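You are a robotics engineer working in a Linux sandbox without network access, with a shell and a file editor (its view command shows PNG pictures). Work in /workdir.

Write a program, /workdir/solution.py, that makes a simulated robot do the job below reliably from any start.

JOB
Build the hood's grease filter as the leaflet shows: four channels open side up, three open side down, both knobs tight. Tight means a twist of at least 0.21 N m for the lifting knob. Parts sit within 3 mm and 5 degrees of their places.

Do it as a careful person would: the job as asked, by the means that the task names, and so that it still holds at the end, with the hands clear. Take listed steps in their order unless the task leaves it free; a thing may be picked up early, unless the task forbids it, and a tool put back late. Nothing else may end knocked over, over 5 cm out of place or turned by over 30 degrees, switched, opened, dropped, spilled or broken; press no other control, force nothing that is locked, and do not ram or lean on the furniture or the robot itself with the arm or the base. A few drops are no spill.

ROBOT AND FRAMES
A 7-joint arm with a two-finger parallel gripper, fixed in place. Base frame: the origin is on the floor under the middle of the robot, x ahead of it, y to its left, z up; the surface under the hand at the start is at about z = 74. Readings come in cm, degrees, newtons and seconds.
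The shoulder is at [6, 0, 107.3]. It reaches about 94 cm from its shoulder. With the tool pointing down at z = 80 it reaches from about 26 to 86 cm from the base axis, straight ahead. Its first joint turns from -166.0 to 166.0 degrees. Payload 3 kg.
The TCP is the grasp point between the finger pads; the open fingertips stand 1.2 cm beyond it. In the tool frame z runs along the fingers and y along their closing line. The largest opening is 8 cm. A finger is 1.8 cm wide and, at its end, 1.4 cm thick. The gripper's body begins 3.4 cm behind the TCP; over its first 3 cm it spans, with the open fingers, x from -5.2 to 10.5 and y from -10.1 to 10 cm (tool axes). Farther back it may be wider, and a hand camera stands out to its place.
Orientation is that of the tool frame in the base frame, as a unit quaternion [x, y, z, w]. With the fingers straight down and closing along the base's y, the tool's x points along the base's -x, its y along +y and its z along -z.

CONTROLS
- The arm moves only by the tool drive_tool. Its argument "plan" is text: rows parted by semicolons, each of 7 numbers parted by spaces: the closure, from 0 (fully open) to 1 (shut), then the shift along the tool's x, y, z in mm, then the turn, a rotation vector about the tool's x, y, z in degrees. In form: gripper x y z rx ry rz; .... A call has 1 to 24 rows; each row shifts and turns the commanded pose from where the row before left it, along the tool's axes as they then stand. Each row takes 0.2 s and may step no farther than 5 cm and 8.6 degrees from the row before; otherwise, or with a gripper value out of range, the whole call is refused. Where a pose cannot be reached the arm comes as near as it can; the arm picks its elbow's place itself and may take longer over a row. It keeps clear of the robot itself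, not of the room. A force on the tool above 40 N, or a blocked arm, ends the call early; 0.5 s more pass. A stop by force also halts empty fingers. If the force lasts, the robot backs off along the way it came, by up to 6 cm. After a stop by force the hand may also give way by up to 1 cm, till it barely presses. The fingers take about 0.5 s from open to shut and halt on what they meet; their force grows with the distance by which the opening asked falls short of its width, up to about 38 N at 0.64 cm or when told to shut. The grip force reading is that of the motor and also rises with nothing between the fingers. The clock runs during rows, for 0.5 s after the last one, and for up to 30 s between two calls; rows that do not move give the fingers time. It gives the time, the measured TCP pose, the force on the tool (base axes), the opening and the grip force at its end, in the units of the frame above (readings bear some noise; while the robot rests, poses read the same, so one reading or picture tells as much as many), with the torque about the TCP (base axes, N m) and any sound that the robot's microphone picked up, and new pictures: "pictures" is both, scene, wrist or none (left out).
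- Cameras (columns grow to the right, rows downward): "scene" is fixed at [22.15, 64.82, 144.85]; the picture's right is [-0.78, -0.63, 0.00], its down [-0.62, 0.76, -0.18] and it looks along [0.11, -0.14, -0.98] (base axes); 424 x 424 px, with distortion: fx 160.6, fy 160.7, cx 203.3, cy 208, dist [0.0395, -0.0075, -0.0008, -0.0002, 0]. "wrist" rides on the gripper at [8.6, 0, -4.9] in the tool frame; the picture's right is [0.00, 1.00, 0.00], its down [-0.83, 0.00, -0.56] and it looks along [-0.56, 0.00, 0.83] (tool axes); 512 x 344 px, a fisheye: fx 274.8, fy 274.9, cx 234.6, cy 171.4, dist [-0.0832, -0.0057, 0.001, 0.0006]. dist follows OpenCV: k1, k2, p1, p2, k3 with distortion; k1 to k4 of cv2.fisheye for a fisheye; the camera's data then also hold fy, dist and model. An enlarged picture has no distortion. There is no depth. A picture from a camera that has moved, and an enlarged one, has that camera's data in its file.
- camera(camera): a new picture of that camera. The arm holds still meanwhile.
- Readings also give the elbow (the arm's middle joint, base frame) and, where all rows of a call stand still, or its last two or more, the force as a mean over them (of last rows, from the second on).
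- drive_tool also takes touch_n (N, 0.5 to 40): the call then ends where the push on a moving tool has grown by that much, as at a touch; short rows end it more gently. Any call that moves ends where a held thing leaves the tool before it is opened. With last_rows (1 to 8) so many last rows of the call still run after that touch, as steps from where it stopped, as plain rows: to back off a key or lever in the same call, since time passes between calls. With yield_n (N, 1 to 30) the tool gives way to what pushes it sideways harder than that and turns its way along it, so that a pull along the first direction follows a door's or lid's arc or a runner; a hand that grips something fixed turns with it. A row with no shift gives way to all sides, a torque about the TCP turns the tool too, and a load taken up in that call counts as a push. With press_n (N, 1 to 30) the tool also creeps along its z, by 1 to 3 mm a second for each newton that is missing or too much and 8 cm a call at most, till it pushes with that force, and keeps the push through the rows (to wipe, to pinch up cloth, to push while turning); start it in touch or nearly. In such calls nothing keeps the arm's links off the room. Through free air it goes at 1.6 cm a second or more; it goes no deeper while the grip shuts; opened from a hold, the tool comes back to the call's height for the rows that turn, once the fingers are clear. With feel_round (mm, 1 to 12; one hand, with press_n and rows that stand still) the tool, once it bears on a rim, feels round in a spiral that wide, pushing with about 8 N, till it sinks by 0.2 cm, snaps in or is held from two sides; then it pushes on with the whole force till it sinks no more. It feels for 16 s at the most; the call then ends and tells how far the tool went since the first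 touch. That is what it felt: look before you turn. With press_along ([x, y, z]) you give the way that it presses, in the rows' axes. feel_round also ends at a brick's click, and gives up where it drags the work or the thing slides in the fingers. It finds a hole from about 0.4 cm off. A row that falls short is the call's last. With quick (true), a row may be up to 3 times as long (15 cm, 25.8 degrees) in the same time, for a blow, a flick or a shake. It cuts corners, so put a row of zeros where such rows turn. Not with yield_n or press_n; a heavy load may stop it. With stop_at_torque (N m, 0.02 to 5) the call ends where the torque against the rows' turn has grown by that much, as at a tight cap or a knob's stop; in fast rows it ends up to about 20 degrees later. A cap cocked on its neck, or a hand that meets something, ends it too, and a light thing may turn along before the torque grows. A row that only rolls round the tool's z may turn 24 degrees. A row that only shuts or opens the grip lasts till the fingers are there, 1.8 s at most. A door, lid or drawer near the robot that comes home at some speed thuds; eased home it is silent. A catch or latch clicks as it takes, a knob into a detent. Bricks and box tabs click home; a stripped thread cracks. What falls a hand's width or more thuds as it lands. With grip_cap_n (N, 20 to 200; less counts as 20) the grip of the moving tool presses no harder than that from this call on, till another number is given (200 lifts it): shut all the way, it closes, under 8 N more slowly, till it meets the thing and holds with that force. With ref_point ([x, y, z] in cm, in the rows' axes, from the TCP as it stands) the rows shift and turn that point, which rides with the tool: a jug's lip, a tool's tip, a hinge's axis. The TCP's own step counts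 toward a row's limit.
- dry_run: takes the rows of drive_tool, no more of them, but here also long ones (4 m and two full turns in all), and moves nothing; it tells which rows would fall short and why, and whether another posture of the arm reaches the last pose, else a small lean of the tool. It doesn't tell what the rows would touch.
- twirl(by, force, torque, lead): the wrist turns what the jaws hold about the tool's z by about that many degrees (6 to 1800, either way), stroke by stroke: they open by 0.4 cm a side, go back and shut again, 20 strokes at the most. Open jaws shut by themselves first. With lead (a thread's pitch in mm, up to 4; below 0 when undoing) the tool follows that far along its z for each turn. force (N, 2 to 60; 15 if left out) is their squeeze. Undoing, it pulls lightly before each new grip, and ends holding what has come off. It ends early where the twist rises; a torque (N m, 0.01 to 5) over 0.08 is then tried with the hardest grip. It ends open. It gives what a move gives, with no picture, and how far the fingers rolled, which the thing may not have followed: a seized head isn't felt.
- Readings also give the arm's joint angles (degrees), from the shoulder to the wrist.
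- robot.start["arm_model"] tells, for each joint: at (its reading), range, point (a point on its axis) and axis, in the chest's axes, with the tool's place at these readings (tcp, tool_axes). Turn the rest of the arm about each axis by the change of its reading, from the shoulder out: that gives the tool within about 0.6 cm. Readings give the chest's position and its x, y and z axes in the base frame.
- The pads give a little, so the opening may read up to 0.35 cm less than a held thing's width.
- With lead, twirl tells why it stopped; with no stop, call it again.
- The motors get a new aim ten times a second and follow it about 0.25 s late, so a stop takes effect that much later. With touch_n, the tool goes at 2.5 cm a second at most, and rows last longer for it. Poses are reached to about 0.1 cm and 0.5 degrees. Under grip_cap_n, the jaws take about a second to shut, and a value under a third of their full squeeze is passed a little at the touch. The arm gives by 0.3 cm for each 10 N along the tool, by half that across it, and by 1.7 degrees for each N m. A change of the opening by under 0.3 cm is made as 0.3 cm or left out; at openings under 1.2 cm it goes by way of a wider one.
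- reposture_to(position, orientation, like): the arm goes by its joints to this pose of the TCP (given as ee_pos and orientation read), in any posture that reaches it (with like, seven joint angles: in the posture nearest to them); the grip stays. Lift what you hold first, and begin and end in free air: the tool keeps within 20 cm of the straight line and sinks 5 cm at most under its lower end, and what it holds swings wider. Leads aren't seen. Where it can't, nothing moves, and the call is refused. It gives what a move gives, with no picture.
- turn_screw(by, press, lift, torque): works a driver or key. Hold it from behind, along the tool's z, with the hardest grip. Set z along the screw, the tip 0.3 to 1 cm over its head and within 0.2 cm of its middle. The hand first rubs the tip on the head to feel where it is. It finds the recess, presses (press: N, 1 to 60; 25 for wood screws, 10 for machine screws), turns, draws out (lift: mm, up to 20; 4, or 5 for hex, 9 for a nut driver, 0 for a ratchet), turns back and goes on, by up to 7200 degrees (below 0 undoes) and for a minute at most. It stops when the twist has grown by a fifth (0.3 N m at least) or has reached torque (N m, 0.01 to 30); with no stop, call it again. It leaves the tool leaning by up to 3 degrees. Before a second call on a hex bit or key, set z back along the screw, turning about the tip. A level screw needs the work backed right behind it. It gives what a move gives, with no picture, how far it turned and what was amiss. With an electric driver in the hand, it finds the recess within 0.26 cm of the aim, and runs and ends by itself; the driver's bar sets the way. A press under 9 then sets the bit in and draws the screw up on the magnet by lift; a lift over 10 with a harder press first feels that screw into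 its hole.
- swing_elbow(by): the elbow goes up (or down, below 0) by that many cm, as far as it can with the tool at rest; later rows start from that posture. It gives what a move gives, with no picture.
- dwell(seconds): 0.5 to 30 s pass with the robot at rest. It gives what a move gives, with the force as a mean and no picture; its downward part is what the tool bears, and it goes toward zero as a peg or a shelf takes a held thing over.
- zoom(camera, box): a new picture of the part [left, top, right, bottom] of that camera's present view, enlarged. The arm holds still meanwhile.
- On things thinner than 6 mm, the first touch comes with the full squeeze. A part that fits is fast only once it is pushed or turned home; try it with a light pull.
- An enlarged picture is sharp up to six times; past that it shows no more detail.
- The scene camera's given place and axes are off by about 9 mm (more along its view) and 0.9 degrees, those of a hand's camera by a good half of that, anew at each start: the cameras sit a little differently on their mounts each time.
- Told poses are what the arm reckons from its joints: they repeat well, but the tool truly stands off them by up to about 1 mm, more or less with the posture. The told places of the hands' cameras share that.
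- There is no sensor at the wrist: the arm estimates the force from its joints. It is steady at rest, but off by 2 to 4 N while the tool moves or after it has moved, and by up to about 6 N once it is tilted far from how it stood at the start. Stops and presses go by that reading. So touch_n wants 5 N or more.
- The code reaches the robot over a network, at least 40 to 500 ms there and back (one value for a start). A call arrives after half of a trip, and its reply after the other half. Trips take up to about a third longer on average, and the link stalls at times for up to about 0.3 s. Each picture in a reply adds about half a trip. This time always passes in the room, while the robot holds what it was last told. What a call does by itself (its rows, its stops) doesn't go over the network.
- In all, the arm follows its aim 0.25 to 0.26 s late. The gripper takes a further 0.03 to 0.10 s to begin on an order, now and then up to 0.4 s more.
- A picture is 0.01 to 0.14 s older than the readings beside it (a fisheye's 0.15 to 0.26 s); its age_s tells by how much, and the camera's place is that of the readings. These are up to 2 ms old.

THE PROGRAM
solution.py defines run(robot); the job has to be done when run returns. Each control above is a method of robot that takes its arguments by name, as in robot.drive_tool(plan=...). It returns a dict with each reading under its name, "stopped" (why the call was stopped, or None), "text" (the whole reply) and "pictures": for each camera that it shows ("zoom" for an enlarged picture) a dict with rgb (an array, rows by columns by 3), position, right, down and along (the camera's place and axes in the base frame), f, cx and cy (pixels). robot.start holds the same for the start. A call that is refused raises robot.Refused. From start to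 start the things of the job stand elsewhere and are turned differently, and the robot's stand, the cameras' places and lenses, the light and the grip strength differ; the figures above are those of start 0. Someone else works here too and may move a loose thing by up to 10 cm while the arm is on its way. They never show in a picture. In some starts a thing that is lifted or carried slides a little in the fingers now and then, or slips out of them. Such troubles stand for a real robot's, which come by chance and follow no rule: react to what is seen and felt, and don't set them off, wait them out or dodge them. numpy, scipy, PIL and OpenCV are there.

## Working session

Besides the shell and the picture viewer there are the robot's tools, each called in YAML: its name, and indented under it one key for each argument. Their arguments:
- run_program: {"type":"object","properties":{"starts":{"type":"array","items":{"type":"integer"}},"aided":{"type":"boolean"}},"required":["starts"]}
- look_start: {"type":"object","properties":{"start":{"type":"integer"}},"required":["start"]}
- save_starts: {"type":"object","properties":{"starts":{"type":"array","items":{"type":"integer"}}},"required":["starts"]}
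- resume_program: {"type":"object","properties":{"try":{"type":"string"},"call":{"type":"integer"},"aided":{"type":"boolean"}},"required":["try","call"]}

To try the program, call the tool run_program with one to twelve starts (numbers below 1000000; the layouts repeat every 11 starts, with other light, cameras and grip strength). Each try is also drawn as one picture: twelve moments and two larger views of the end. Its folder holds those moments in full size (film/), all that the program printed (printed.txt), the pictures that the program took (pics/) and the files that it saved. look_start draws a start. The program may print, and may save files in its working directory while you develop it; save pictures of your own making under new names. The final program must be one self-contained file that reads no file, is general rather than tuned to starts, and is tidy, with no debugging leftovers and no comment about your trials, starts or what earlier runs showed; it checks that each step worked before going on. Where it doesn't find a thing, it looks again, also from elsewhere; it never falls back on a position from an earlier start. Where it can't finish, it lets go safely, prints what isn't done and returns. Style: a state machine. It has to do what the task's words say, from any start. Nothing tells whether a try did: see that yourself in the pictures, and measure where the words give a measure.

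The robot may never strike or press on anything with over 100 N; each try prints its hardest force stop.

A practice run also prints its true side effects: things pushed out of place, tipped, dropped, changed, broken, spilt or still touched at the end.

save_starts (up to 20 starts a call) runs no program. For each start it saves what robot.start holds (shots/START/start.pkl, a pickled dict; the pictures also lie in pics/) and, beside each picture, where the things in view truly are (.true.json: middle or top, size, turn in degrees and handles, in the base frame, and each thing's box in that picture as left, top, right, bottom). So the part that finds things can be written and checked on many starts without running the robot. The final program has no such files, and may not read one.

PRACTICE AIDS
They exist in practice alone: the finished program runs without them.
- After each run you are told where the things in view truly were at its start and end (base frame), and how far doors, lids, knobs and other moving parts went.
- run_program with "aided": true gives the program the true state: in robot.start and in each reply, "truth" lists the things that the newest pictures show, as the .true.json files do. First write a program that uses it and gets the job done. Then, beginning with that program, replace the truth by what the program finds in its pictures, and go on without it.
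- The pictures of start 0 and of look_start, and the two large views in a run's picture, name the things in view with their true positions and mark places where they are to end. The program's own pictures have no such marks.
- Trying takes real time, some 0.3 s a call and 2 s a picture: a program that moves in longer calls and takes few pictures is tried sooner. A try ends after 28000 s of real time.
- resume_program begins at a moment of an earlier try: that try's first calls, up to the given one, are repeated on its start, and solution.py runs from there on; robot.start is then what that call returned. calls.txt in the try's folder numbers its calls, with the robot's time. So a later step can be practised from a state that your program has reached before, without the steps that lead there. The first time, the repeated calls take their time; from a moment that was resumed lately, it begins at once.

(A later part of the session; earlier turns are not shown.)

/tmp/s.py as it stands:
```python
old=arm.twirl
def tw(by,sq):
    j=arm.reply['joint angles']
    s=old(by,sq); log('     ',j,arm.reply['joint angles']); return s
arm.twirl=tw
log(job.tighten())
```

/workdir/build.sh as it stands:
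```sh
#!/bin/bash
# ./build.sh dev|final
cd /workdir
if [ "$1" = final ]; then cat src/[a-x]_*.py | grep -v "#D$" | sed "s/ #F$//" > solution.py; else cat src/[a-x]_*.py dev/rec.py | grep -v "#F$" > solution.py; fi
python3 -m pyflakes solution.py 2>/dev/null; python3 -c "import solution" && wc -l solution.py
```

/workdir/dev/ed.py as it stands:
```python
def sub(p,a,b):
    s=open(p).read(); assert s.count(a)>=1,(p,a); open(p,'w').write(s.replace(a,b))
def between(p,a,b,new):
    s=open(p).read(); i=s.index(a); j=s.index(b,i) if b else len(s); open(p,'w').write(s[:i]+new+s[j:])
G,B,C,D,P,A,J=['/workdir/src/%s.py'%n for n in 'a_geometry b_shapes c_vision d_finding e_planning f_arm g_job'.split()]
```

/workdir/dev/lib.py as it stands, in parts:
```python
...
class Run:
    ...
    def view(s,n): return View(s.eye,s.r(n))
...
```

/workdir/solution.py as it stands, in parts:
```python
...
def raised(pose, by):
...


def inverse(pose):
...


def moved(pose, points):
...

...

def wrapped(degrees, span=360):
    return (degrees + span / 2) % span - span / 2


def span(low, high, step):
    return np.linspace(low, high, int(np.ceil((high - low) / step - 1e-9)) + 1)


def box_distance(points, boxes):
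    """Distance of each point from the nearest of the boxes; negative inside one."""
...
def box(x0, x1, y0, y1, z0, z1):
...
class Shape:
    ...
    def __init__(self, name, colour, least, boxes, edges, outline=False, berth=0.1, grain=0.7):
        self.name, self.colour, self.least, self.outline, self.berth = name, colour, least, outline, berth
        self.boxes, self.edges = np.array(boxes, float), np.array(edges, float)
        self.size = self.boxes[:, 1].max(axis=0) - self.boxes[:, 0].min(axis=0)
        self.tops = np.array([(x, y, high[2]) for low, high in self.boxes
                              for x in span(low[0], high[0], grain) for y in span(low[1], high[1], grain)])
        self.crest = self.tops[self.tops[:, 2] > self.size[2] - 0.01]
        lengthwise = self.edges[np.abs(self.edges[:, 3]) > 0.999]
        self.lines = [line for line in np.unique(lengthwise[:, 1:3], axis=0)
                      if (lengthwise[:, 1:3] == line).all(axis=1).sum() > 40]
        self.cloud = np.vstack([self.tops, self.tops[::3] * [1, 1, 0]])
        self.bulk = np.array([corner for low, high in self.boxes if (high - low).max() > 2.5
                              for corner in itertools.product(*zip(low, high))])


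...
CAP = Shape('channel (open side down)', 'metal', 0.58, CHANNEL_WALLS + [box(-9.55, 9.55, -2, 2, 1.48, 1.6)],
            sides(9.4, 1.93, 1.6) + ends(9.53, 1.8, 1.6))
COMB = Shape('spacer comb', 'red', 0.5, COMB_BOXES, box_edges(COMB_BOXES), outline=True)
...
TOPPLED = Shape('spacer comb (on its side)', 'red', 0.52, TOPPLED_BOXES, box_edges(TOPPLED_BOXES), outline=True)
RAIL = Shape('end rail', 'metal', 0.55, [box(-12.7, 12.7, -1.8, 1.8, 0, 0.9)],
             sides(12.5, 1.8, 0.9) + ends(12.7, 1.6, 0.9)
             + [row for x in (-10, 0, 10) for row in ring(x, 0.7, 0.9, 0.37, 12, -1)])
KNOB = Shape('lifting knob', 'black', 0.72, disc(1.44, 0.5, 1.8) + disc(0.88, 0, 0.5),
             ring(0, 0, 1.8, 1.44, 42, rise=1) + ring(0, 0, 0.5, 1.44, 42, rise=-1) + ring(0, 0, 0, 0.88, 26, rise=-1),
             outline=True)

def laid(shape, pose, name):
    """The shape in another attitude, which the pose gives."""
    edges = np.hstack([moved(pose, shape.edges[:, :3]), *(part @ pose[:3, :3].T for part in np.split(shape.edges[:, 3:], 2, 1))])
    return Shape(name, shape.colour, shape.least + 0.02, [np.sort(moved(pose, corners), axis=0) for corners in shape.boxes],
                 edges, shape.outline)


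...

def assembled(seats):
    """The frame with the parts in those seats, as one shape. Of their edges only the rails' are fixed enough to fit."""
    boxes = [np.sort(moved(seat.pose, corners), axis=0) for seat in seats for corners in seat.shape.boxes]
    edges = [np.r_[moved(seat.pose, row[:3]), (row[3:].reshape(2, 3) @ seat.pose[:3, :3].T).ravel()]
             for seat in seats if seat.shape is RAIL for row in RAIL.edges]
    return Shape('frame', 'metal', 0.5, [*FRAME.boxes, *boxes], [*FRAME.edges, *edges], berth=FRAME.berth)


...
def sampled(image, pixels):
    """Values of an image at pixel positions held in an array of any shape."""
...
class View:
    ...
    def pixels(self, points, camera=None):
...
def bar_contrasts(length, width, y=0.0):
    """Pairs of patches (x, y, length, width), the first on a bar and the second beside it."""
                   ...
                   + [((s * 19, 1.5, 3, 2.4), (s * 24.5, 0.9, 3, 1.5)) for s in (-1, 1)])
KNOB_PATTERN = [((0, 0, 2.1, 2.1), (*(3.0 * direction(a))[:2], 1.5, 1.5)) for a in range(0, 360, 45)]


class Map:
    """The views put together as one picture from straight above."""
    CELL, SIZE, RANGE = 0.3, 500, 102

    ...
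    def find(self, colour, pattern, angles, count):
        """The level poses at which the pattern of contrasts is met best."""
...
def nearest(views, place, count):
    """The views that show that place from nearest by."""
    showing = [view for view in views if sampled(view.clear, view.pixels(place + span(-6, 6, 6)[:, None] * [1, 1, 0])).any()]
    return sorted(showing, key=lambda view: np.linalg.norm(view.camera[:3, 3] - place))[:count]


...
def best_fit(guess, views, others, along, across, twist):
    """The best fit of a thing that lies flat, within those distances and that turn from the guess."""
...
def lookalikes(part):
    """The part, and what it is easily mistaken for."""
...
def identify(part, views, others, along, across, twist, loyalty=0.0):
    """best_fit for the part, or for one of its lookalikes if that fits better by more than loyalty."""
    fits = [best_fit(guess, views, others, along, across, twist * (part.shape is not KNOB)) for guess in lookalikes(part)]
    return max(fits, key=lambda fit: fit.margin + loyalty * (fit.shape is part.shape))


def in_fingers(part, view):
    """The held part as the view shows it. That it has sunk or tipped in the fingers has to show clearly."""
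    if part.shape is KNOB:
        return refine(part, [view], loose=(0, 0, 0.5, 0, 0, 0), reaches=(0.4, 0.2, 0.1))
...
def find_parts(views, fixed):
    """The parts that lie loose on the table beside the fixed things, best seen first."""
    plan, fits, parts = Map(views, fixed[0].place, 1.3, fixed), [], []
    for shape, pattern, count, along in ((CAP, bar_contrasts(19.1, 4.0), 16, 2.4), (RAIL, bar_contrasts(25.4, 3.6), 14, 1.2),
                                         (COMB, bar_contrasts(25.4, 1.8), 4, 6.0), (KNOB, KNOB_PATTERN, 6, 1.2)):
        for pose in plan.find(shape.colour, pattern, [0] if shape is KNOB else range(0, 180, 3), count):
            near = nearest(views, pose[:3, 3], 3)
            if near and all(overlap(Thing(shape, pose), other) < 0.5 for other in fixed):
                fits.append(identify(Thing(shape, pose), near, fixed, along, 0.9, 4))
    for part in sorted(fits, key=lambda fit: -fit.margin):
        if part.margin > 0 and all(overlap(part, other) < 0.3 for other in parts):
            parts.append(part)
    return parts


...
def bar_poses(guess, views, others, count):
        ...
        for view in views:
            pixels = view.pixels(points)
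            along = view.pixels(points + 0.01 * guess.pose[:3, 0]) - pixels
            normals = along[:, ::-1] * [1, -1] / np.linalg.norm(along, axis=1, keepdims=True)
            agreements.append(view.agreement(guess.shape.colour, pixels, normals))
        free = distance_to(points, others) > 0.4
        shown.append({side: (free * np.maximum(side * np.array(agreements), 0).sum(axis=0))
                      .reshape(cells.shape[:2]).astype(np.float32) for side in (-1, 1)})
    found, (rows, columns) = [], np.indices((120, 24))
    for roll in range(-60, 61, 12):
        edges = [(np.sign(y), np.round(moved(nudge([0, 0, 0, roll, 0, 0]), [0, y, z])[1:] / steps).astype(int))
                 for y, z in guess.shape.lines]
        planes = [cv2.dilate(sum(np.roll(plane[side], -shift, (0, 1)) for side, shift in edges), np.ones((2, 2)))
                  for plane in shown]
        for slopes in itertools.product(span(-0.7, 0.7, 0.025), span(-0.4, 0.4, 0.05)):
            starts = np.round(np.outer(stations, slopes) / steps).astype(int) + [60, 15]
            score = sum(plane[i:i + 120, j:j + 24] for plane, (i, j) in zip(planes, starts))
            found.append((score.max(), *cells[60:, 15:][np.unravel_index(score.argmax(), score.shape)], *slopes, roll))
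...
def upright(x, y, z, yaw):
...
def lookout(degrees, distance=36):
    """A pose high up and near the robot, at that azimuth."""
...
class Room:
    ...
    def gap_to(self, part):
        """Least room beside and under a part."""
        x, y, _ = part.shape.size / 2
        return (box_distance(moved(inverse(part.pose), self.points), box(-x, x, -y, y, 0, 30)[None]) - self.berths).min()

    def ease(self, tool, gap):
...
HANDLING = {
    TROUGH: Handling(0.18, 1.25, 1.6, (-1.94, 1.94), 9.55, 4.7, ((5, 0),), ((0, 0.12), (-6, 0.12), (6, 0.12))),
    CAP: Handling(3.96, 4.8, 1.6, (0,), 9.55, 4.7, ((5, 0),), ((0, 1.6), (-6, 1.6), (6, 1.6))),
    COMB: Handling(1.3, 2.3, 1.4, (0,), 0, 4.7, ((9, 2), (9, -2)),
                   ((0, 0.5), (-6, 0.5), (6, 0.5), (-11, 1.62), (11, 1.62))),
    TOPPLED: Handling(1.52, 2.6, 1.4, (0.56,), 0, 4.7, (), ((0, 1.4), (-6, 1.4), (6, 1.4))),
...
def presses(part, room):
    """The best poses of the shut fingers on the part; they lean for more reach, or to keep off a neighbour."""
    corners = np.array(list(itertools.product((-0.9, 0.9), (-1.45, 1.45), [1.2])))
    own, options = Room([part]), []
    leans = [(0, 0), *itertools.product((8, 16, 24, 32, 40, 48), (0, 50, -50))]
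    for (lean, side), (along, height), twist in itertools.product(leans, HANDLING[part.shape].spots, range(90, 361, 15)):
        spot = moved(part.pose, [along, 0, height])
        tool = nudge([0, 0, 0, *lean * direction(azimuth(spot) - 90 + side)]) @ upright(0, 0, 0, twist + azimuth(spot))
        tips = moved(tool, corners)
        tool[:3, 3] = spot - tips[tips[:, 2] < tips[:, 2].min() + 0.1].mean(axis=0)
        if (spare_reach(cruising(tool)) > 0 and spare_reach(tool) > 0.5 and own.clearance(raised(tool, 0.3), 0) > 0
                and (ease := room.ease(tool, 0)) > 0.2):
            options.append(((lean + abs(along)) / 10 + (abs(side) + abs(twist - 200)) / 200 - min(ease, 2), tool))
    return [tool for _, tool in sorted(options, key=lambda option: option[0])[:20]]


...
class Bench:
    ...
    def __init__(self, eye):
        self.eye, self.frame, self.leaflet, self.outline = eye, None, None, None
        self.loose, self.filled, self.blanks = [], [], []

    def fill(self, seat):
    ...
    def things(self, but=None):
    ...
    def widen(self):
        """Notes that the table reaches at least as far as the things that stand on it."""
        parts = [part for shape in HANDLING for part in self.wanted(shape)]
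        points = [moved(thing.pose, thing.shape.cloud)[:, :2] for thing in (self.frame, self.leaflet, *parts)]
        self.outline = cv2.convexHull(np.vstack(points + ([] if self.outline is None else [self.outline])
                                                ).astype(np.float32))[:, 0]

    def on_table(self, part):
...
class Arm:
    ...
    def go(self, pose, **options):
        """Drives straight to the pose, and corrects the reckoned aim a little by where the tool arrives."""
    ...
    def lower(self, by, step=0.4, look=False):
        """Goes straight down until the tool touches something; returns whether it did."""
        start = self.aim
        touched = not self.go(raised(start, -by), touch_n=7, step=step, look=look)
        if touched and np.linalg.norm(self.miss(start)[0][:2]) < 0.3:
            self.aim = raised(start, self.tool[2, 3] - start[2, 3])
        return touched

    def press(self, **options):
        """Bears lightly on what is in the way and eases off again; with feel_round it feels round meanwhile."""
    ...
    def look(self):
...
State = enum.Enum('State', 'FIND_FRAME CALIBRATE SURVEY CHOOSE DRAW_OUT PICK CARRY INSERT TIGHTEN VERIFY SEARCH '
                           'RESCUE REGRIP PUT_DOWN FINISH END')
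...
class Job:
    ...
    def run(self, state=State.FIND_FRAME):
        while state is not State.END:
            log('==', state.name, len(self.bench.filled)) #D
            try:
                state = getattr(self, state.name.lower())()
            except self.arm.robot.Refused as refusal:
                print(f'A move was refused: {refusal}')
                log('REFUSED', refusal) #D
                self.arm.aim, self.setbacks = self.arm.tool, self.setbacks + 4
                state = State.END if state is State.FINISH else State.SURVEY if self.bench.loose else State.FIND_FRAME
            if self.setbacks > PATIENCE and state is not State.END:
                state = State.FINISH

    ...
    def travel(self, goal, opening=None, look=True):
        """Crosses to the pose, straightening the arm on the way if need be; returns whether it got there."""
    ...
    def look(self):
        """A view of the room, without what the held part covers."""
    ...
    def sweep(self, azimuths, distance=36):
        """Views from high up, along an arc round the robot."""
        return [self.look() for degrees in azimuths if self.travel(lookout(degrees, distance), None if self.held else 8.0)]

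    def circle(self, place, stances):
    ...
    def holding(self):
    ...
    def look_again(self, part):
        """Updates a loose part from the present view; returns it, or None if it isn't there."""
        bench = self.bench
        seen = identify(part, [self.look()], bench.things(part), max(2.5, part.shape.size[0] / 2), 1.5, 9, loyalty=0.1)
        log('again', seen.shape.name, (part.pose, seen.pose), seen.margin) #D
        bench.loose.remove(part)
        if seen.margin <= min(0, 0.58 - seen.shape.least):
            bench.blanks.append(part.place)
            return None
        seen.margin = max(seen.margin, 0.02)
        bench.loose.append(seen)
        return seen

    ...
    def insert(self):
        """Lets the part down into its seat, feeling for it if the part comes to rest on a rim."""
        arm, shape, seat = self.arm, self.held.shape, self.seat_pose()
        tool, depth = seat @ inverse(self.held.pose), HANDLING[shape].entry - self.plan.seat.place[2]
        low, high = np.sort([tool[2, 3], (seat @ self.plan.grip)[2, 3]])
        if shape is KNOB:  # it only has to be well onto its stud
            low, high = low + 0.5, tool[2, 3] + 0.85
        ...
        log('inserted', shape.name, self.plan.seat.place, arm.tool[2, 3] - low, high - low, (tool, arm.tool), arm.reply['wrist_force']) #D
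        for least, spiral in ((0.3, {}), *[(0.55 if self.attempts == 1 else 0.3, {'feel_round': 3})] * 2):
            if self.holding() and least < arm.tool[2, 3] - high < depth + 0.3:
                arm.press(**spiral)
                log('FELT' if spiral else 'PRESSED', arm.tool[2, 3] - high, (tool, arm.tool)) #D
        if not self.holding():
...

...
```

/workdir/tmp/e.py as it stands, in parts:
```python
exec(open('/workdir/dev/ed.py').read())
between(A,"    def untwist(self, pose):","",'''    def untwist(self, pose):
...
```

```bash
cd /workdir; cat > tmp/e1.py <<'E'
exec(open('/workdir/dev/ed.py').read())
between(B,'def laid(','def assembled(','')
sub(B,'''        self.lines = [line for line in np.unique(lengthwise[:, 1:3], axis=0)
                      if (lengthwise[:, 1:3] == line).all(axis=1).sum() > 40]
''','''        places, counts = np.unique(lengthwise[:, 1:3], axis=0, return_counts=True)
        self.lines = places[counts > 40]  # y and z of the long edges
''')
sub(B,'''        self.tops = np.array([(x, y, high[2]) for low, high in self.boxes
                              for x in span(low[0], high[0], grain) for y in span(low[1], high[1], grain)])
        self.crest = self.tops[self.tops[:, 2] > self.size[2] - 0.01]
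''','''        self.tops = np.array([(x, y, high[2]) for low, high in self.boxes
                              for x in span(low[0], high[0], grain) for y in span(low[1], high[1], grain)])
        self.crest = self.tops[self.tops[:, 2] > self.size[2] - 0.01]
''')
sub(D,'''    showing = [view for view in views if sampled(view.clear, view.pixels(place + span(-6, 6, 6)[:, None] * [1, 1, 0])).any()]
''','''    points = place + np.outer([-6, 0, 6], [1, 1, 0])
    showing = [view for view in views if sampled(view.clear, view.pixels(points)).any()]
''')
sub(D,'''    """best_fit for the part, or for one of its lookalikes if that fits better by more than loyalty."""
    fits = [best_fit(guess, views, others, along, across, twist * (part.shape is not KNOB)) for guess in lookalikes(part)]
    return max(fits, key=lambda fit: fit.margin + loyalty * (fit.shape is part.shape))
''','''    """best_fit for the part, or for one of its lookalikes if that fits better by more than loyalty.

    From one side a comb has much the same outline upright as on its side; in doubt it counts as upright.
    """
    twist = 0 if part.shape is KNOB else twist
    fits = [best_fit(guess, views, others, along, across, twist) for guess in lookalikes(part)]
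    return max(fits, key=lambda fit: fit.margin + loyalty * (fit.shape is part.shape) - 0.05 * (fit.shape is TOPPLED))
''')
sub(D,'''    plan, fits, parts = Map(views, fixed[0].place, 1.3, fixed), [], []
    for shape, pattern, count, along in ((CAP, bar_contrasts(19.1, 4.0), 16, 2.4), (RAIL, bar_contrasts(25.4, 3.6), 14, 1.2),
                                         (COMB, bar_contrasts(25.4, 1.8), 4, 6.0), (KNOB, KNOB_PATTERN, 6, 1.2)):
        for pose in plan.find(''','''    overview, fits, parts = Map(views, fixed[0].place, 1.3, fixed), [], []
    for shape, pattern, count, along in PART_SEARCHES:
        for pose in overview.find(''')
sub(D,'''for a in range(0, 360, 45)]

''','''for a in range(0, 360, 45)]
# shape, pattern, number of candidates, and how far along itself a candidate may be off
PART_SEARCHES = ((CAP, bar_contrasts(19.1, 4.0), 16, 2.4), (RAIL, bar_contrasts(25.4, 3.6), 14, 1.2),
                 (COMB, bar_contrasts(25.4, 1.8), 4, 6.0), (KNOB, KNOB_PATTERN, 6, 1.2))

''')
sub(P,'''        return (box_distance(moved(inverse(part.pose), self.points), box(-x, x, -y, y, 0, 30)[None]) - self.berths).min()
''','''        points = moved(inverse(part.pose), self.points)
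        return (box_distance(points, box(-x, x, -y, y, 0, 30)[None]) - self.berths).min()
''')
sub(P,'''    for (lean, side), (along, height), twist in itertools.product(leans, HANDLING[part.shape].spots, range(90, 361, 15)):
''','''    spots, twists = HANDLING[part.shape].spots, range(90, 361, 15)
    for (lean, side), (along, height), twist in itertools.product(leans, spots, twists):
''')
sub(P,'''        self.outline = cv2.convexHull(np.vstack(points + ([] if self.outline is None else [self.outline])
                                                ).astype(np.float32))[:, 0]
''','''        self.outline = cv2.convexHull(np.vstack([self.outline, *points]).astype(np.float32))[:, 0]
''')
sub(P,'''        self.eye, self.frame, self.leaflet, self.outline = eye, None, None, None
        self.loose, self.filled, self.blanks = [], [], []
''','''        self.eye, self.frame, self.leaflet = eye, None, None
        self.outline = np.empty((0, 2))  # of the part of the table that is known to be there
        self.loose = []  # parts on the table
        self.filled = []  # seats
        self.blanks = []  # places at which a close look found nothing
''')
sub(A,'''        touched = not self.go(raised(start, -by), touch_n=7, step=step, look=look)
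''','''        step = max(step, by / 20)  # all in one call, as the touch is not watched for between calls
        touched = not self.go(raised(start, -by), touch_n=7, step=step, look=look)
''')
sub(J,'''        return [self.look() for degrees in azimuths if self.travel(lookout(degrees, distance), None if self.held else 8.0)]
''','''        opening = None if self.held else 8.0
        return [self.look() for degrees in azimuths if self.travel(lookout(degrees, distance), opening)]
''')
sub(J,'''        bench = self.bench
        seen = identify(part, [self.look()], bench.things(part), max(2.5, part.shape.size[0] / 2), 1.5, 9, loyalty=0.1)
''','''        bench, along = self.bench, max(2.5, part.shape.size[0] / 2)
        seen = identify(part, [self.look()], bench.things(part), along, 1.5, 9, loyalty=0.1)
''')
E
python3 tmp/e1.py; ./build.sh final; awk 'length>120{print FILENAME": "FNR": "length}' solution.py; grep -n "log(\|#D\|#F\|Recorder" solution.py; python3 -m pyflakes solution.py; python3 -m pycodestyle --max-line-length=120 solution.py 2>&1 | head
python3 - <<'E'
import ast,re
s=open('/workdir/solution.py').read()
t=ast.parse(s)
names=[n.name for n in ast.walk(t) if isinstance(n,(ast.FunctionDef,ast.ClassDef))]+[x.id for n in t.body if isinstance(n,ast.Assign) for tg in n.targets for x in ast.walk(tg) if isinstance(x,ast.Name)]
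for n in names:
    if len(re.findall(r'\b'+n+r'\b',s))<2: print('single',n)
attrs=set(re.findall(r'self\.(\w+)',s))
for a in attrs:
    if len(re.findall(r'\.'+a+r'\b',s))<2 and 'def '+a not in s: print('attr',a)
E
```

```text
1656 solution.py
310:                     'red': 0.6 * (red - 1.25 * green), 'black': -60 * np.log(red + 20)}[colour]
465:                       'red': 0.4 * (red - green) / (red + 20), 'black': -0.2 * np.log(red + 20)}
662:        light = cv2.GaussianBlur(np.log(view.rgb[..., 0] + 20), None, reach / 3)
python3.13: No module named pycodestyle
single wrapped
single survey
single choose
single draw_out
single pick
single carry
single insert
single tighten
single verify
single rescue
single regrip
single finish
attr RANGE
python3.13: No module named pyflakes
```

```bash
cd /workdir; cat > tmp/e2.py <<'E'
exec(open('/workdir/dev/ed.py').read())
between(G,'def wrapped(','def span(','')
for p in (B,C,D,P,A,J):
    s=open(p).read(); open(p,'w').write('\n\n'+s.strip('\n')+'\n')
s=open(G).read(); open(G,'w').write(s.rstrip('\n')+'\n')
sub(A,"# all in one call, as the touch is not watched for between calls","# a single call, so that the touch can't fall between two")
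sub(J,'''        return [self.look() for degrees in azimuths if self.travel(lookout(degrees, distance), opening)]
''','''        views = [self.look() for degrees in azimuths if self.travel(lookout(degrees, distance), opening)]
        return views or [self.look()]
''')
sub(J,'''                state = State.END if state is State.FINISH else State.SURVEY if self.bench.loose else State.FIND_FRAME
''','''                restart = State.SURVEY if len(self.bench.outline) else State.FIND_FRAME
                state = State.END if state is State.FINISH else restart
''')
sub(J,'''        for least, spiral in ((0.3, {}), *[(0.55 if self.attempts == 1 else 0.3, {'feel_round': 3})] * 2):
            if self.holding() and least < arm.tool[2, 3] - high < depth + 0.3:
                arm.press(**spiral)
''','''        rim = 0.55 if self.attempts == 1 else 0.3  # lower than this, a fresh try is tried before feeling round
        for least, spiral in ((0.3, {}), (rim, {'feel_round': 3}), (rim, {'feel_round': 3})):
            if self.holding() and least < arm.tool[2, 3] - high < depth + 0.3:
                arm.press(**spiral)
''')
sub(J,"# lower than this, a fresh try is tried before feeling round","# a part that is nearly in is first lifted and set in anew")
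E
python3 tmp/e2.py; ./build.sh final; awk 'length>120{print FILENAME": "FNR": "length}' solution.py
python3 - <<'E'
import ast,builtins,symtable,re
s=open('/workdir/solution.py').read()
top=symtable.symtable(s,'s','exec')
G={x.get_name() for x in top.get_symbols() if x.is_assigned() or x.is_imported() or x.is_namespace()}|set(dir(builtins))
def kids(t):
    for c in t.get_children():
        yield c; yield from kids(c)
used=set()
for t in [top,*kids(top)]:
    for x in t.get_symbols():
        if x.is_global() and x.is_referenced():
            used.add(x.get_name())
            if x.get_name() not in G: print('undefined',t.get_name(),x.get_name())
        if t.get_type()=='function' and x.is_local() and not x.is_referenced() and x.get_name() not in('_','self','.0') and not any(y.get_name()==x.get_name() and y.is_free() for c in kids(t) for y in c.get_symbols()): print('unused',t.get_name(),x.get_name())
print([x.get_name() for x in top.get_symbols() if x.get_name() not in used and not x.is_referenced()])
print(re.findall(r'\n{4,}.*',s))
E
tail -25 solution.py; grep -n -A3 -B3 "^# -----" solution.py | head -70
```

```text
1659 solution.py
unused disc z0
unused disc z1
unused line outward
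unused sides x
unused sides y
unused sides z
unused sides spacing
unused ends x
unused ends y
unused ends z
unused ends spacing
unused ring x
unused ring y
unused ring z
unused ring radius
unused ring facing
unused ring rise
unused __init__ grain
unused finger_boxes gap
unused slide row
unused refine others
unused misses pose
unused misses mount
unused bar_contrasts width
unused bar_contrasts y
unused find image
unused nearest points
unused best_fit along
unused identify views
unused identify others
unused identify along
unused identify across
unused seeming frame
unused calibrate seen
unused bar_poses free
unused bar_poses rows
unused bar_poses columns
unused bar_poses edges
unused find_stray tilt
unused find_stray along
unused route veer
unused tippings part
unused tippings room
unused things but
unused best_plan seatings
unused sweep distance
unused sweep opening
unused circle place
unused circle room
['run']
[]
            return self.setback(f'The place for the {part.shape.name} is not free.', State.PUT_DOWN)
        self.let_go()
        self.rise(look=False)
        self.setbacks += 0.5
        return State.CHOOSE

    def finish(self):
        """Lays down what is still held, takes the hand clear, and tells what isn't done."""
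        arm, bench = self.arm, self.bench
        for _ in range(3):
            if self.held:
                self.put_down()
        if self.held:
            arm.lower(arm.aim[2, 3] - TABLE, step=0.25)
            self.let_go()
        self.rise(look=False)
        if bench.frame:
            self.travel(tool_at(np.r_[bench.frame.place + 19 * UP, 180, 0, 0]) @ level(6, 0, 0, 0), 8.0)
        missing = [seat.shape.name for step in STEPS for seat in step if seat not in bench.filled]
        print('Not fitted: ' + ', '.join(missing) if missing else 'The filter is built and both knobs are tight.')
        return State.END


def run(robot):
    Job(robot).run()
17-UP = np.array([0.0, 0.0, 1.0])
18-
19-
20:# ---------------------------------------------------------------- poses
21-
22-def pose_of(position=(0, 0, 0), rotation=np.eye(3)):
23-    pose = np.eye(4)
--
89-    return ((leave > np.maximum(enter, 0)) & (beyond | (enter < 0.998))).any(axis=0)
90-
91-
92:# ---------------------------------------------------------------- what the things look like
93-
94-def box(x0, x1, y0, y1, z0, z1):
95-    return np.sort([[x0, y0, z0], [x1, y1, z1]], axis=0)
--
225-        return self.pose[:3, 3]
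226-
227-
228:# ---------------------------------------------------------------- seeing
229-
230-def finger_boxes(gap):
231-    return [box(-x, x, s * (gap / 2 + inner), s * (gap / 2 + outer), top, bottom) for s in (-1, 1)
--
423-    return Thing(thing.shape, thing.pose @ nudge(state[:6]))
424-
425-
426:# ---------------------------------------------------------------- finding things on the table
427-
428-def bar_contrasts(length, width, y=0.0):
429-    """Pairs of patches (x, y, length, width), the first on a bar and the second beside it."""
--
605-    return frame if all(support(frame, [view]) > 0.55 for view in views) else None
606-
607-
608:# ---------------------------------------------------------------- finding a part that has fallen, however it lies
609-
610-def distance_to(points, things):
611-    """Distance of each point from the nearest of the things, or from the table."""
--
697-    return None
698-
699-
700:# ---------------------------------------------------------------- where the arm can go
701-
702-FLIP = nudge([0, 0, 0, 180, 0, 0])
703-SHOULDER = np.array([6.0, 0.0, 107.3])
--
825-            yield numbers
826-
827-
828:# ---------------------------------------------------------------- how each part is taken and where it goes
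829-
830-@dataclass(frozen=True)
831-class Handling:
--
1081-        return None
1082-
1083-
1084:# ---------------------------------------------------------------- driving the arm
1085-
1086-TORQUE = 0.3
1087-LOOKOUT_JOINTS = (-31, 0, 155, 0, 55, 0)
--
1209-        return True
1210-
1211-
1212:# ---------------------------------------------------------------- the job
1213-
1214-State = enum.Enum('State', 'FIND_FRAME CALIBRATE SURVEY CHOOSE DRAW_OUT PICK CARRY INSERT TIGHTEN VERIFY SEARCH '
```

```bash
cd /workdir; cat > tmp/e3.py <<'E'
exec(open('/workdir/dev/ed.py').read())
sub(D,"    found, (rows, columns) = [], np.indices((120, 24))\n","    found = []\n")
E
python3 tmp/e3.py; ./build.sh final
python3 - <<'E'
import ast
t=ast.parse(open('/workdir/solution.py').read())
for f in ast.walk(t):
    if isinstance(f,ast.FunctionDef):
        st={n.id for n in ast.walk(f) if isinstance(n,ast.Name) and isinstance(n.ctx,ast.Store)}|{a.arg for a in f.args.args}
        ld={n.id for n in ast.walk(f) if isinstance(n,ast.Name) and isinstance(n.ctx,ast.Load)}
        u=st-ld-{'_','self'}
        if u: print(f.name,u)
E
rm -rf tmp/src_v042; cp -r src tmp/src_v042; cp solution.py tmp/solution_v042.py
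```

```text
1659 solution.py
slide {'row'}
```

run_program:
  starts: [55,56,57,58,59,60,61,62,63,64,65]
  aided: false

```text
start 55: the program ran to its end; ended at 1234 s after 461 calls; force stops 0; side effects: none; picture: runs/042_start55/film.png
truly, at the start (base frame, cm): filter frame middle [34.3, 46.3, 77.2], turned -140.0 degrees; baffle channel middle [14.5, 54.8, 74.8], turned -26.0 degrees; baffle channel middle [46.3, 21.9, 74.8], turned -44.0 degrees; baffle channel middle [2.5, 65.2, 74.8], turned -42.0 degrees; baffle channel middle [-2.7, 79.5, 74.8], turned 24.0 degrees; baffle channel middle [41.6, 26.0, 74.8], turned 138.0 degrees; baffle channel middle [8.8, 61.2, 74.8], turned 135.0 degrees; baffle channel middle [52.3, 14.7, 74.8], turned 141.0 degrees; spacer comb middle [18.3, 76.2, 74.8], turned -49.0 degrees; end rail middle [60.3, 30.4, 74.4], turned -46.0 degrees; spacer comb middle [30.3, 82.6, 74.8], turned 148.0 degrees; end rail middle [65.9, 35.5, 74.4], turned -47.0 degrees; lifting knob middle [71.3, 10.6, 74.9], turned 57.0 degrees; lifting knob middle [64.6, 15.7, 74.9], turned -148.0 degrees
truly, at the end (base frame, cm): filter frame middle [34.3, 46.3, 77.2], turned -139.0 degrees; baffle channel middle [36.7, 48.3, 75.1], turned -140.0 degrees; baffle channel middle [27.5, 40.6, 75.1], turned 40.0 degrees; baffle channel middle [32.1, 44.4, 75.1], turned 40.0 degrees; baffle channel middle [41.2, 52.2, 75.1], turned 41.0 degrees; baffle channel middle [38.8, 50.2, 77.2], turned -139.0 degrees; baffle channel middle [29.8, 42.5, 77.2], turned -139.0 degrees; baffle channel middle [34.3, 46.4, 77.2], turned -140.0 degrees; spacer comb middle [38.2, 41.8, 76.7], turned -140.0 degrees; end rail middle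 [40.9, 38.7, 78.5], turned -139.0 degrees; spacer comb middle [30.4, 50.9, 76.7], turned 41.0 degrees; end rail middle [27.8, 53.9, 78.5], turned 40.0 degrees; lifting knob middle [27.3, 54.5, 79.9], turned 85.0 degrees; lifting knob middle [41.4, 38.1, 79.9], turned -124.0 degrees; leaflet middle [63.6, 62.0, 87.3], turned -41.0 degrees
The filter is built and both knobs are tight.

start 56: the program ran to its end; ended at 1420 s after 452 calls; force stops 0; side effects: none; picture: runs/042_start56/film.png
truly, at the start (base frame, cm): filter frame middle [40.3, 46.5, 77.2], turned -46.0 degrees; baffle channel middle [20.6, 54.4, 74.8], turned -51.0 degrees; baffle channel middle [52.4, 22.3, 74.8], turned -46.0 degrees; baffle channel middle [11.3, 65.0, 74.8], turned -47.0 degrees; baffle channel middle [1.4, 76.8, 74.8], turned -135.0 degrees; baffle channel middle [48.8, 28.3, 74.8], turned 135.0 degrees; baffle channel middle [15.9, 61.2, 74.8], turned 135.0 degrees; baffle channel middle [58.7, 15.7, 74.8], turned 130.0 degrees; spacer comb middle [22.8, 72.4, 74.8], turned -47.0 degrees; end rail middle [66.7, 31.9, 74.4], turned -54.0 degrees; spacer comb middle [36.1, 74.2, 74.8], turned -55.0 degrees; end rail middle [75.2, 33.4, 74.4], turned 135.0 degrees; lifting knob middle [59.2, 6.6, 74.9], turned 150.0 degrees; lifting knob middle [81.9, 41.1, 74.9], turned 76.0 degrees; leaflet middle [65.1, 69.9, 87.3], turned -51.0 degrees
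truly, at the end (base frame, cm): filter frame middle [40.4, 46.6, 77.2], turned -46.0 degrees; baffle channel middle [42.5, 44.6, 75.1], turned 134.0 degrees; baffle channel middle [38.2, 48.7, 75.1], turned 133.0 degrees; baffle channel middle [46.6, 40.3, 75.1], turned -46.0 degrees; baffle channel middle [34.1, 53.2, 75.1], turned 134.0 degrees; baffle channel middle [44.6, 42.3, 77.2], turned 134.0 degrees; baffle channel middle [36.2, 51.1, 77.2], turned 134.0 degrees; baffle channel middle [40.4, 46.8, 77.2], turned 134.0 degrees; spacer comb middle [35.9, 42.5, 76.7], turned -46.0 degrees; end rail middle [33.1, 39.7, 78.5], turned 134.0 degrees; spacer comb middle [44.7, 50.9, 76.7], turned -46.0 degrees; end rail middle [47.6, 53.7, 78.5], turned -46.0 degrees; lifting knob middle [32.6, 39.1, 79.9], turned 179.0 degrees; lifting knob middle [48.1, 54.1, 79.9], turned 106.0 degrees; leaflet middle [65.1, 69.9, 87.3], turned -51.0 degrees
The end rail lies otherwise than it seemed.
The lifting knob did not go in.
The filter is built and both knobs are tight.

start 57: the program ran to its end; ended at 1453 s after 462 calls; force stops 0; side effects: none; picture: runs/042_start57/film.png
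truly, at the start (base frame, cm): filter frame middle [46.7, 19.4, 77.2], turned 7.0 degrees; baffle channel middle [45.9, 37.7, 74.8], turned -83.0 degrees; baffle channel middle [45.5, -5.5, 74.8], turned 93.0 degrees; baffle channel middle [41.4, 55.3, 74.8], turned -84.0 degrees; baffle channel middle [52.3, 71.3, 74.8], turned 0.0 degrees; baffle channel middle [44.4, 1.5, 74.8], turned 87.0 degrees; baffle channel middle [44.2, 46.6, 74.8], turned 97.0 degrees; baffle channel middle [43.8, -16.6, 74.8], turned 92.0 degrees; spacer comb middle [60.4, 51.7, 74.8], turned -95.0 degrees; end rail middle [60.1, -9.2, 74.4], turned -92.0 degrees; spacer comb middle [67.8, 55.2, 74.8], turned 87.0 degrees; end rail middle [72.4, -6.8, 74.4], turned -70.0 degrees; lifting knob middle [42.0, -27.7, 74.9], turned -63.0 degrees; lifting knob middle [52.0, -24.0, 74.9], turned 121.0 degrees
truly, at the end (base frame, cm): filter frame middle [46.9, 18.8, 77.2], turned 7.0 degrees; baffle channel middle [43.9, 18.5, 75.1], turned -173.0 degrees; baffle channel middle [38.0, 17.8, 75.1], turned -173.0 degrees; baffle channel middle [55.8, 19.9, 75.1], turned -173.0 degrees; baffle channel middle [49.8, 19.2, 75.1], turned 7.0 degrees; baffle channel middle [52.9, 19.6, 77.2], turned -173.0 degrees; baffle channel middle [40.9, 18.1, 77.2], turned -173.0 degrees; baffle channel middle [46.9, 18.9, 77.2], turned -173.0 degrees; spacer comb middle [47.6, 12.9, 76.7], turned -173.0 degrees; end rail middle [48.2, 8.8, 78.5], turned -173.0 degrees; spacer comb middle [46.1, 24.8, 76.7], turned 7.0 degrees; end rail middle [45.8, 28.8, 78.5], turned 7.0 degrees; lifting knob middle [48.2, 8.1, 79.9], turned -45.0 degrees; lifting knob middle [45.6, 29.5, 79.9], turned 180.0 degrees
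The channel (open side up) lies otherwise than it seemed.
The channel (open side up) did not go in.
The filter is built and both knobs are tight.

start 58: the program ran to its end; ended at 1314 s after 453 calls; force stops 0; side effects: none; picture: runs/042_start58/film.png
truly, at the start (base frame, cm): 
truly, at the end (base frame, cm): filter frame middle [33.9, 38.4, 77.2], turned 137.0 degrees; baffle channel middle [36.2, 36.4, 75.1], turned -44.0 degrees; baffle channel middle [40.5, 32.3, 75.1], turned -43.0 degrees; baffle channel middle [27.3, 44.7, 75.1], turned -43.0 degrees; baffle channel middle [31.8, 40.6, 75.1], turned -43.0 degrees; baffle channel middle [38.3, 34.4, 77.2], turned 137.0 degrees; baffle channel middle [29.5, 42.6, 77.2], turned 136.0 degrees; baffle channel middle [33.9, 38.5, 77.2], turned 136.0 degrees; spacer comb middle [29.8, 34.1, 76.7], turned -43.0 degrees; end rail middle [26.9, 31.2, 78.5], turned 137.0 degrees; spacer comb middle [38.0, 42.8, 76.7], turned -44.0 degrees; end rail middle [40.9, 45.7, 78.5], turned -43.0 degrees; lifting knob middle [41.3, 46.3, 79.9], turned -165.0 degrees; lifting knob middle [26.4, 30.6, 79.9], turned -91.0 degrees
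The channel (open side up) did not go in.
The filter is built and both knobs are tight.

start 59: the program ran to its end; ended at 1295 s after 437 calls; force stops 0; side effects: none; picture: runs/042_start59/film.png
truly, at the start (base frame, cm): 
truly, at the end (base frame, cm): filter frame middle [31.9, 37.7, 77.2], turned -136.0 degrees; baffle channel middle [25.4, 31.5, 75.1], turned 44.0 degrees; baffle channel middle [38.4, 43.9, 75.1], turned 44.0 degrees; baffle channel middle [29.7, 35.6, 75.1], turned -136.0 degrees; baffle channel middle [34.1, 39.9, 75.1], turned 44.0 degrees; baffle channel middle [27.6, 33.6, 77.2], turned -136.0 degrees; baffle channel middle [36.1, 41.9, 77.2], turned -135.0 degrees; baffle channel middle [31.9, 37.7, 77.2], turned -135.0 degrees; spacer comb middle [36.2, 33.4, 76.7], turned -136.0 degrees; end rail middle [39.0, 30.6, 78.5], turned -136.0 degrees; spacer comb middle [27.7, 42.0, 76.7], turned 44.0 degrees; end rail middle [24.9, 44.9, 78.5], turned 44.0 degrees; lifting knob middle [39.4, 29.9, 79.9], turned -139.0 degrees; lifting knob middle [24.4, 45.5, 79.9], turned 130.0 degrees
No channel (open side up) is in sight.
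The end rail did not go in.
The filter is built and both knobs are tight.

start 60: the program ran to its end; ended at 1000 s after 379 calls; force stops 0; side effects: gf rail0 on the floor; picture: runs/042_start60/film.png
truly, at the start (base frame, cm): 
truly, at the end (base frame, cm): filter frame middle [28.5, 39.4, 77.2], turned -46.0 degrees; baffle channel middle [30.7, 37.3, 75.1], turned 134.0 degrees; baffle channel middle [22.4, 45.9, 75.1], turned 134.0 degrees; baffle channel middle [26.6, 41.6, 75.1], turned -46.0 degrees; baffle channel middle [34.9, 33.0, 75.1], turned 135.0 degrees; baffle channel middle [32.7, 35.2, 77.2], turned 134.0 degrees; baffle channel middle [24.4, 43.8, 77.2], turned 134.0 degrees; baffle channel middle [28.6, 39.5, 77.2], turned 134.0 degrees; spacer comb middle [24.2, 35.3, 76.7], turned -46.0 degrees; spacer comb middle [32.8, 43.6, 76.7], turned 134.0 degrees; end rail middle [21.3, 32.5, 78.6], turned 134.0 degrees; lifting knob middle [61.1, 3.8, 74.9], turned 31.0 degrees; lifting knob middle [53.2, -4.1, 74.9], turned -142.0 degrees; leaflet middle [47.2, 61.6, 87.3], turned -42.0 degrees
The end rail did not go in.
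The end rail did not go in.
The end rail did not go in.
The table has no room for the end rail.
The table has no room for the end rail.
The table has no room for the end rail.
The table has no room for the end rail.
The table has no room for the end rail.
The table has no room for the end rail.
The table has no room for the end rail.
The table has no room for the end rail.
The table has no room for the end rail.
The table has no room for the end rail.
The table has no room for the end rail.
The table has no room for the end rail.
The table has no room for the end rail.
Not fitted: end rail, lifting knob, lifting knob

start 61: the program ran to its end; ended at 1357 s after 467 calls; force stops 0; side effects: none; picture: runs/042_start61/film.png
truly, at the start (base frame, cm): filter frame middle [48.3, 9.0, 77.2], turned 175.0 degrees; baffle channel middle [44.9, 27.5, 74.8], turned -80.0 degrees; baffle channel middle [43.1, -17.4, 74.8], turned -84.0 degrees; baffle channel middle [51.6, 63.1, 74.8], turned -86.0 degrees; baffle channel middle [42.6, 49.8, 74.8], turned 71.0 degrees; baffle channel middle [41.2, -9.2, 74.8], turned 90.0 degrees; baffle channel middle [45.7, 36.4, 74.8], turned 87.0 degrees; baffle channel middle [42.2, -24.9, 74.8], turned 89.0 degrees; spacer comb middle [58.5, 42.5, 74.8], turned -90.0 degrees; end rail middle [60.2, -19.0, 74.4], turned -83.0 degrees; spacer comb middle [64.7, 38.6, 74.8], turned -87.0 degrees; end rail middle [79.2, -23.7, 74.4], turned -128.0 degrees; lifting knob middle [36.1, -38.2, 74.9], turned 129.0 degrees; lifting knob middle [42.6, -31.7, 74.9], turned -57.0 degrees
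truly, at the end (base frame, cm): filter frame middle [48.5, 9.0, 77.2], turned 175.0 degrees; baffle channel middle [57.4, 8.2, 75.1], turned -5.0 degrees; baffle channel middle [39.5, 9.8, 75.1], turned -5.0 degrees; baffle channel middle [51.5, 8.7, 75.1], turned -6.0 degrees; baffle channel middle [45.4, 9.3, 75.1], turned -5.0 degrees; baffle channel middle [54.5, 8.4, 77.2], turned 175.0 degrees; baffle channel middle [42.5, 9.6, 77.2], turned 175.0 degrees; baffle channel middle [48.5, 9.1, 77.2], turned 175.0 degrees; spacer comb middle [48.0, 3.0, 76.7], turned 175.0 degrees; end rail middle [49.5, 18.9, 78.5], turned -5.0 degrees; spacer comb middle [49.1, 14.9, 76.7], turned 175.0 degrees; end rail middle [47.6, -1.1, 78.5], turned 175.0 degrees; lifting knob middle [49.5, 19.7, 79.9], turned 169.0 degrees; lifting knob middle [47.5, -1.8, 79.9], turned -60.0 degrees; leaflet middle [78.0, 14.5, 87.3], turned -88.0 degrees
The spacer comb did not go in.
The channel (open side down) slipped out of the fingers.
The end rail slipped out of the fingers.
The end rail slipped out of the fingers.
The filter is built and both knobs are tight.

start 62: the program ran to its end; ended at 1247 s after 432 calls; force stops 0; side effects: none; picture: runs/042_start62/film.png
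truly, at the start (base frame, cm): 
truly, at the end (base frame, cm): filter frame middle [29.8, 43.5, 77.2], turned -152.0 degrees; baffle channel middle [32.5, 45.1, 75.1], turned -152.0 degrees; baffle channel middle [21.8, 39.3, 75.1], turned 28.0 degrees; baffle channel middle [27.1, 42.2, 75.1], turned -152.0 degrees; baffle channel middle [37.8, 47.8, 75.1], turned 28.0 degrees; baffle channel middle [24.5, 40.7, 77.2], turned -152.0 degrees; baffle channel middle [35.0, 46.4, 77.2], turned 28.0 degrees; baffle channel middle [29.7, 43.6, 77.2], turned -152.0 degrees; spacer comb middle [32.6, 38.2, 76.7], turned -152.0 degrees; end rail middle [34.6, 34.6, 78.5], turned -152.0 degrees; spacer comb middle [26.9, 48.8, 76.7], turned -152.0 degrees; end rail middle [25.1, 52.5, 78.5], turned 28.0 degrees; lifting knob middle [24.7, 53.1, 79.9], turned -54.0 degrees; lifting knob middle [34.9, 34.0, 79.9], turned -118.0 degrees; leaflet middle [53.4, 69.7, 87.3], turned -55.0 degrees
The filter is built and both knobs are tight.

start 63: the program ran to its end; ended at 1181 s after 435 calls; force stops 1, the hardest at 40 N; side effects: none; picture: runs/042_start63/film.png
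truly, at the start (base frame, cm): 
truly, at the end (base frame, cm): filter frame middle [47.6, 9.1, 77.2], turned 4.0 degrees; baffle channel middle [50.6, 9.3, 75.1], turned -176.0 degrees; baffle channel middle [38.6, 8.5, 75.1], turned 4.0 degrees; baffle channel middle [44.6, 9.0, 75.1], turned -176.0 degrees; baffle channel middle [56.6, 9.7, 75.1], turned -176.0 degrees; baffle channel middle [41.6, 8.7, 77.2], turned -176.0 degrees; baffle channel middle [53.6, 9.5, 77.2], turned -176.0 degrees; baffle channel middle [47.5, 9.1, 77.2], turned -176.0 degrees; spacer comb middle [47.2, 15.1, 76.7], turned -176.0 degrees; end rail middle [48.2, -1.0, 78.5], turned -177.0 degrees; spacer comb middle [48.0, 3.1, 76.7], turned 4.0 degrees; end rail middle [47.0, 19.1, 78.5], turned 4.0 degrees; lifting knob middle [46.9, 19.9, 79.9], turned -150.0 degrees; lifting knob middle [48.3, -1.7, 79.9], turned 86.0 degrees
The filter is built and both knobs are tight.

start 64: the program ran to its end; ended at 1300 s after 459 calls; force stops 0; side effects: none; picture: runs/042_start64/film.png
truly, at the start (base frame, cm): filter frame middle [49.5, 20.8, 77.2], turned 176.0 degrees; baffle channel middle [45.0, 37.7, 74.8], turned -92.0 degrees; baffle channel middle [44.2, -7.5, 74.8], turned -88.0 degrees; baffle channel middle [42.3, 55.2, 74.8], turned -100.0 degrees; baffle channel middle [37.4, 73.1, 74.8], turned 166.0 degrees; baffle channel middle [45.0, -0.2, 74.8], turned 91.0 degrees; baffle channel middle [45.2, 46.4, 74.8], turned 98.0 degrees; baffle channel middle [45.1, -15.3, 74.8], turned 82.0 degrees; spacer comb middle [59.0, 50.5, 74.8], turned -90.0 degrees; end rail middle [58.9, -12.7, 74.4], turned -90.0 degrees; spacer comb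 middle [73.9, 52.0, 74.8], turned 163.0 degrees; end rail middle [73.2, -16.3, 74.4], turned -105.0 degrees; lifting knob middle [44.1, -28.4, 74.9], turned 179.0 degrees; lifting knob middle [37.3, -27.5, 74.9], turned 101.0 degrees
truly, at the end (base frame, cm): filter frame middle [49.2, 20.5, 77.2], turned 176.0 degrees; baffle channel middle [52.3, 20.3, 75.1], turned -3.0 degrees; baffle channel middle [58.2, 20.0, 75.1], turned -3.0 degrees; baffle channel middle [46.2, 20.8, 75.1], turned 177.0 degrees; baffle channel middle [40.2, 21.0, 75.1], turned 177.0 degrees; baffle channel middle [43.2, 20.8, 77.2], turned 177.0 degrees; baffle channel middle [55.2, 20.2, 77.2], turned 177.0 degrees; baffle channel middle [49.2, 20.5, 77.2], turned 177.0 degrees; spacer comb middle [48.9, 14.5, 76.7], turned 177.0 degrees; end rail middle [49.8, 30.6, 78.5], turned -4.0 degrees; spacer comb middle [49.6, 26.5, 76.7], turned -3.0 degrees; end rail middle [48.7, 10.5, 78.5], turned 176.0 degrees; lifting knob middle [49.9, 31.3, 79.9], turned 123.0 degrees; lifting knob middle [48.6, 9.7, 79.9], turned 137.0 degrees; leaflet middle [79.3, 20.6, 87.3], turned -98.0 degrees
The channel (open side up) is not where it was.
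The filter is built and both knobs are tight.

start 65: the program ran to its end; ended at 1239 s after 437 calls; force stops 1, the hardest at 40 N; side effects: none; picture: runs/042_start65/film.png
truly, at the start (base frame, cm): 
truly, at the end (base frame, cm): filter frame middle [29.4, 36.6, 77.2], turned 134.0 degrees; baffle channel middle [31.7, 34.5, 75.1], turned -46.0 degrees; baffle channel middle [35.7, 30.1, 75.1], turned -46.0 degrees; baffle channel middle [27.4, 38.9, 75.1], turned 134.0 degrees; baffle channel middle [23.3, 43.2, 75.1], turned -47.0 degrees; baffle channel middle [33.6, 32.3, 77.2], turned -46.0 degrees; baffle channel middle [25.4, 41.0, 77.2], turned -46.0 degrees; baffle channel middle [29.5, 36.7, 77.2], turned 133.0 degrees; spacer comb middle [25.1, 32.5, 76.7], turned -46.0 degrees; end rail middle [36.7, 43.6, 78.5], turned -46.0 degrees; spacer comb middle [33.8, 40.7, 76.7], turned -46.0 degrees; end rail middle [22.1, 29.7, 78.5], turned 134.0 degrees; lifting knob middle [21.6, 29.2, 79.9], turned -164.0 degrees; lifting knob middle [37.3, 44.0, 79.9], turned 148.0 degrees
The spacer comb lies otherwise than it seemed.
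The filter is built and both knobs are tight.
```

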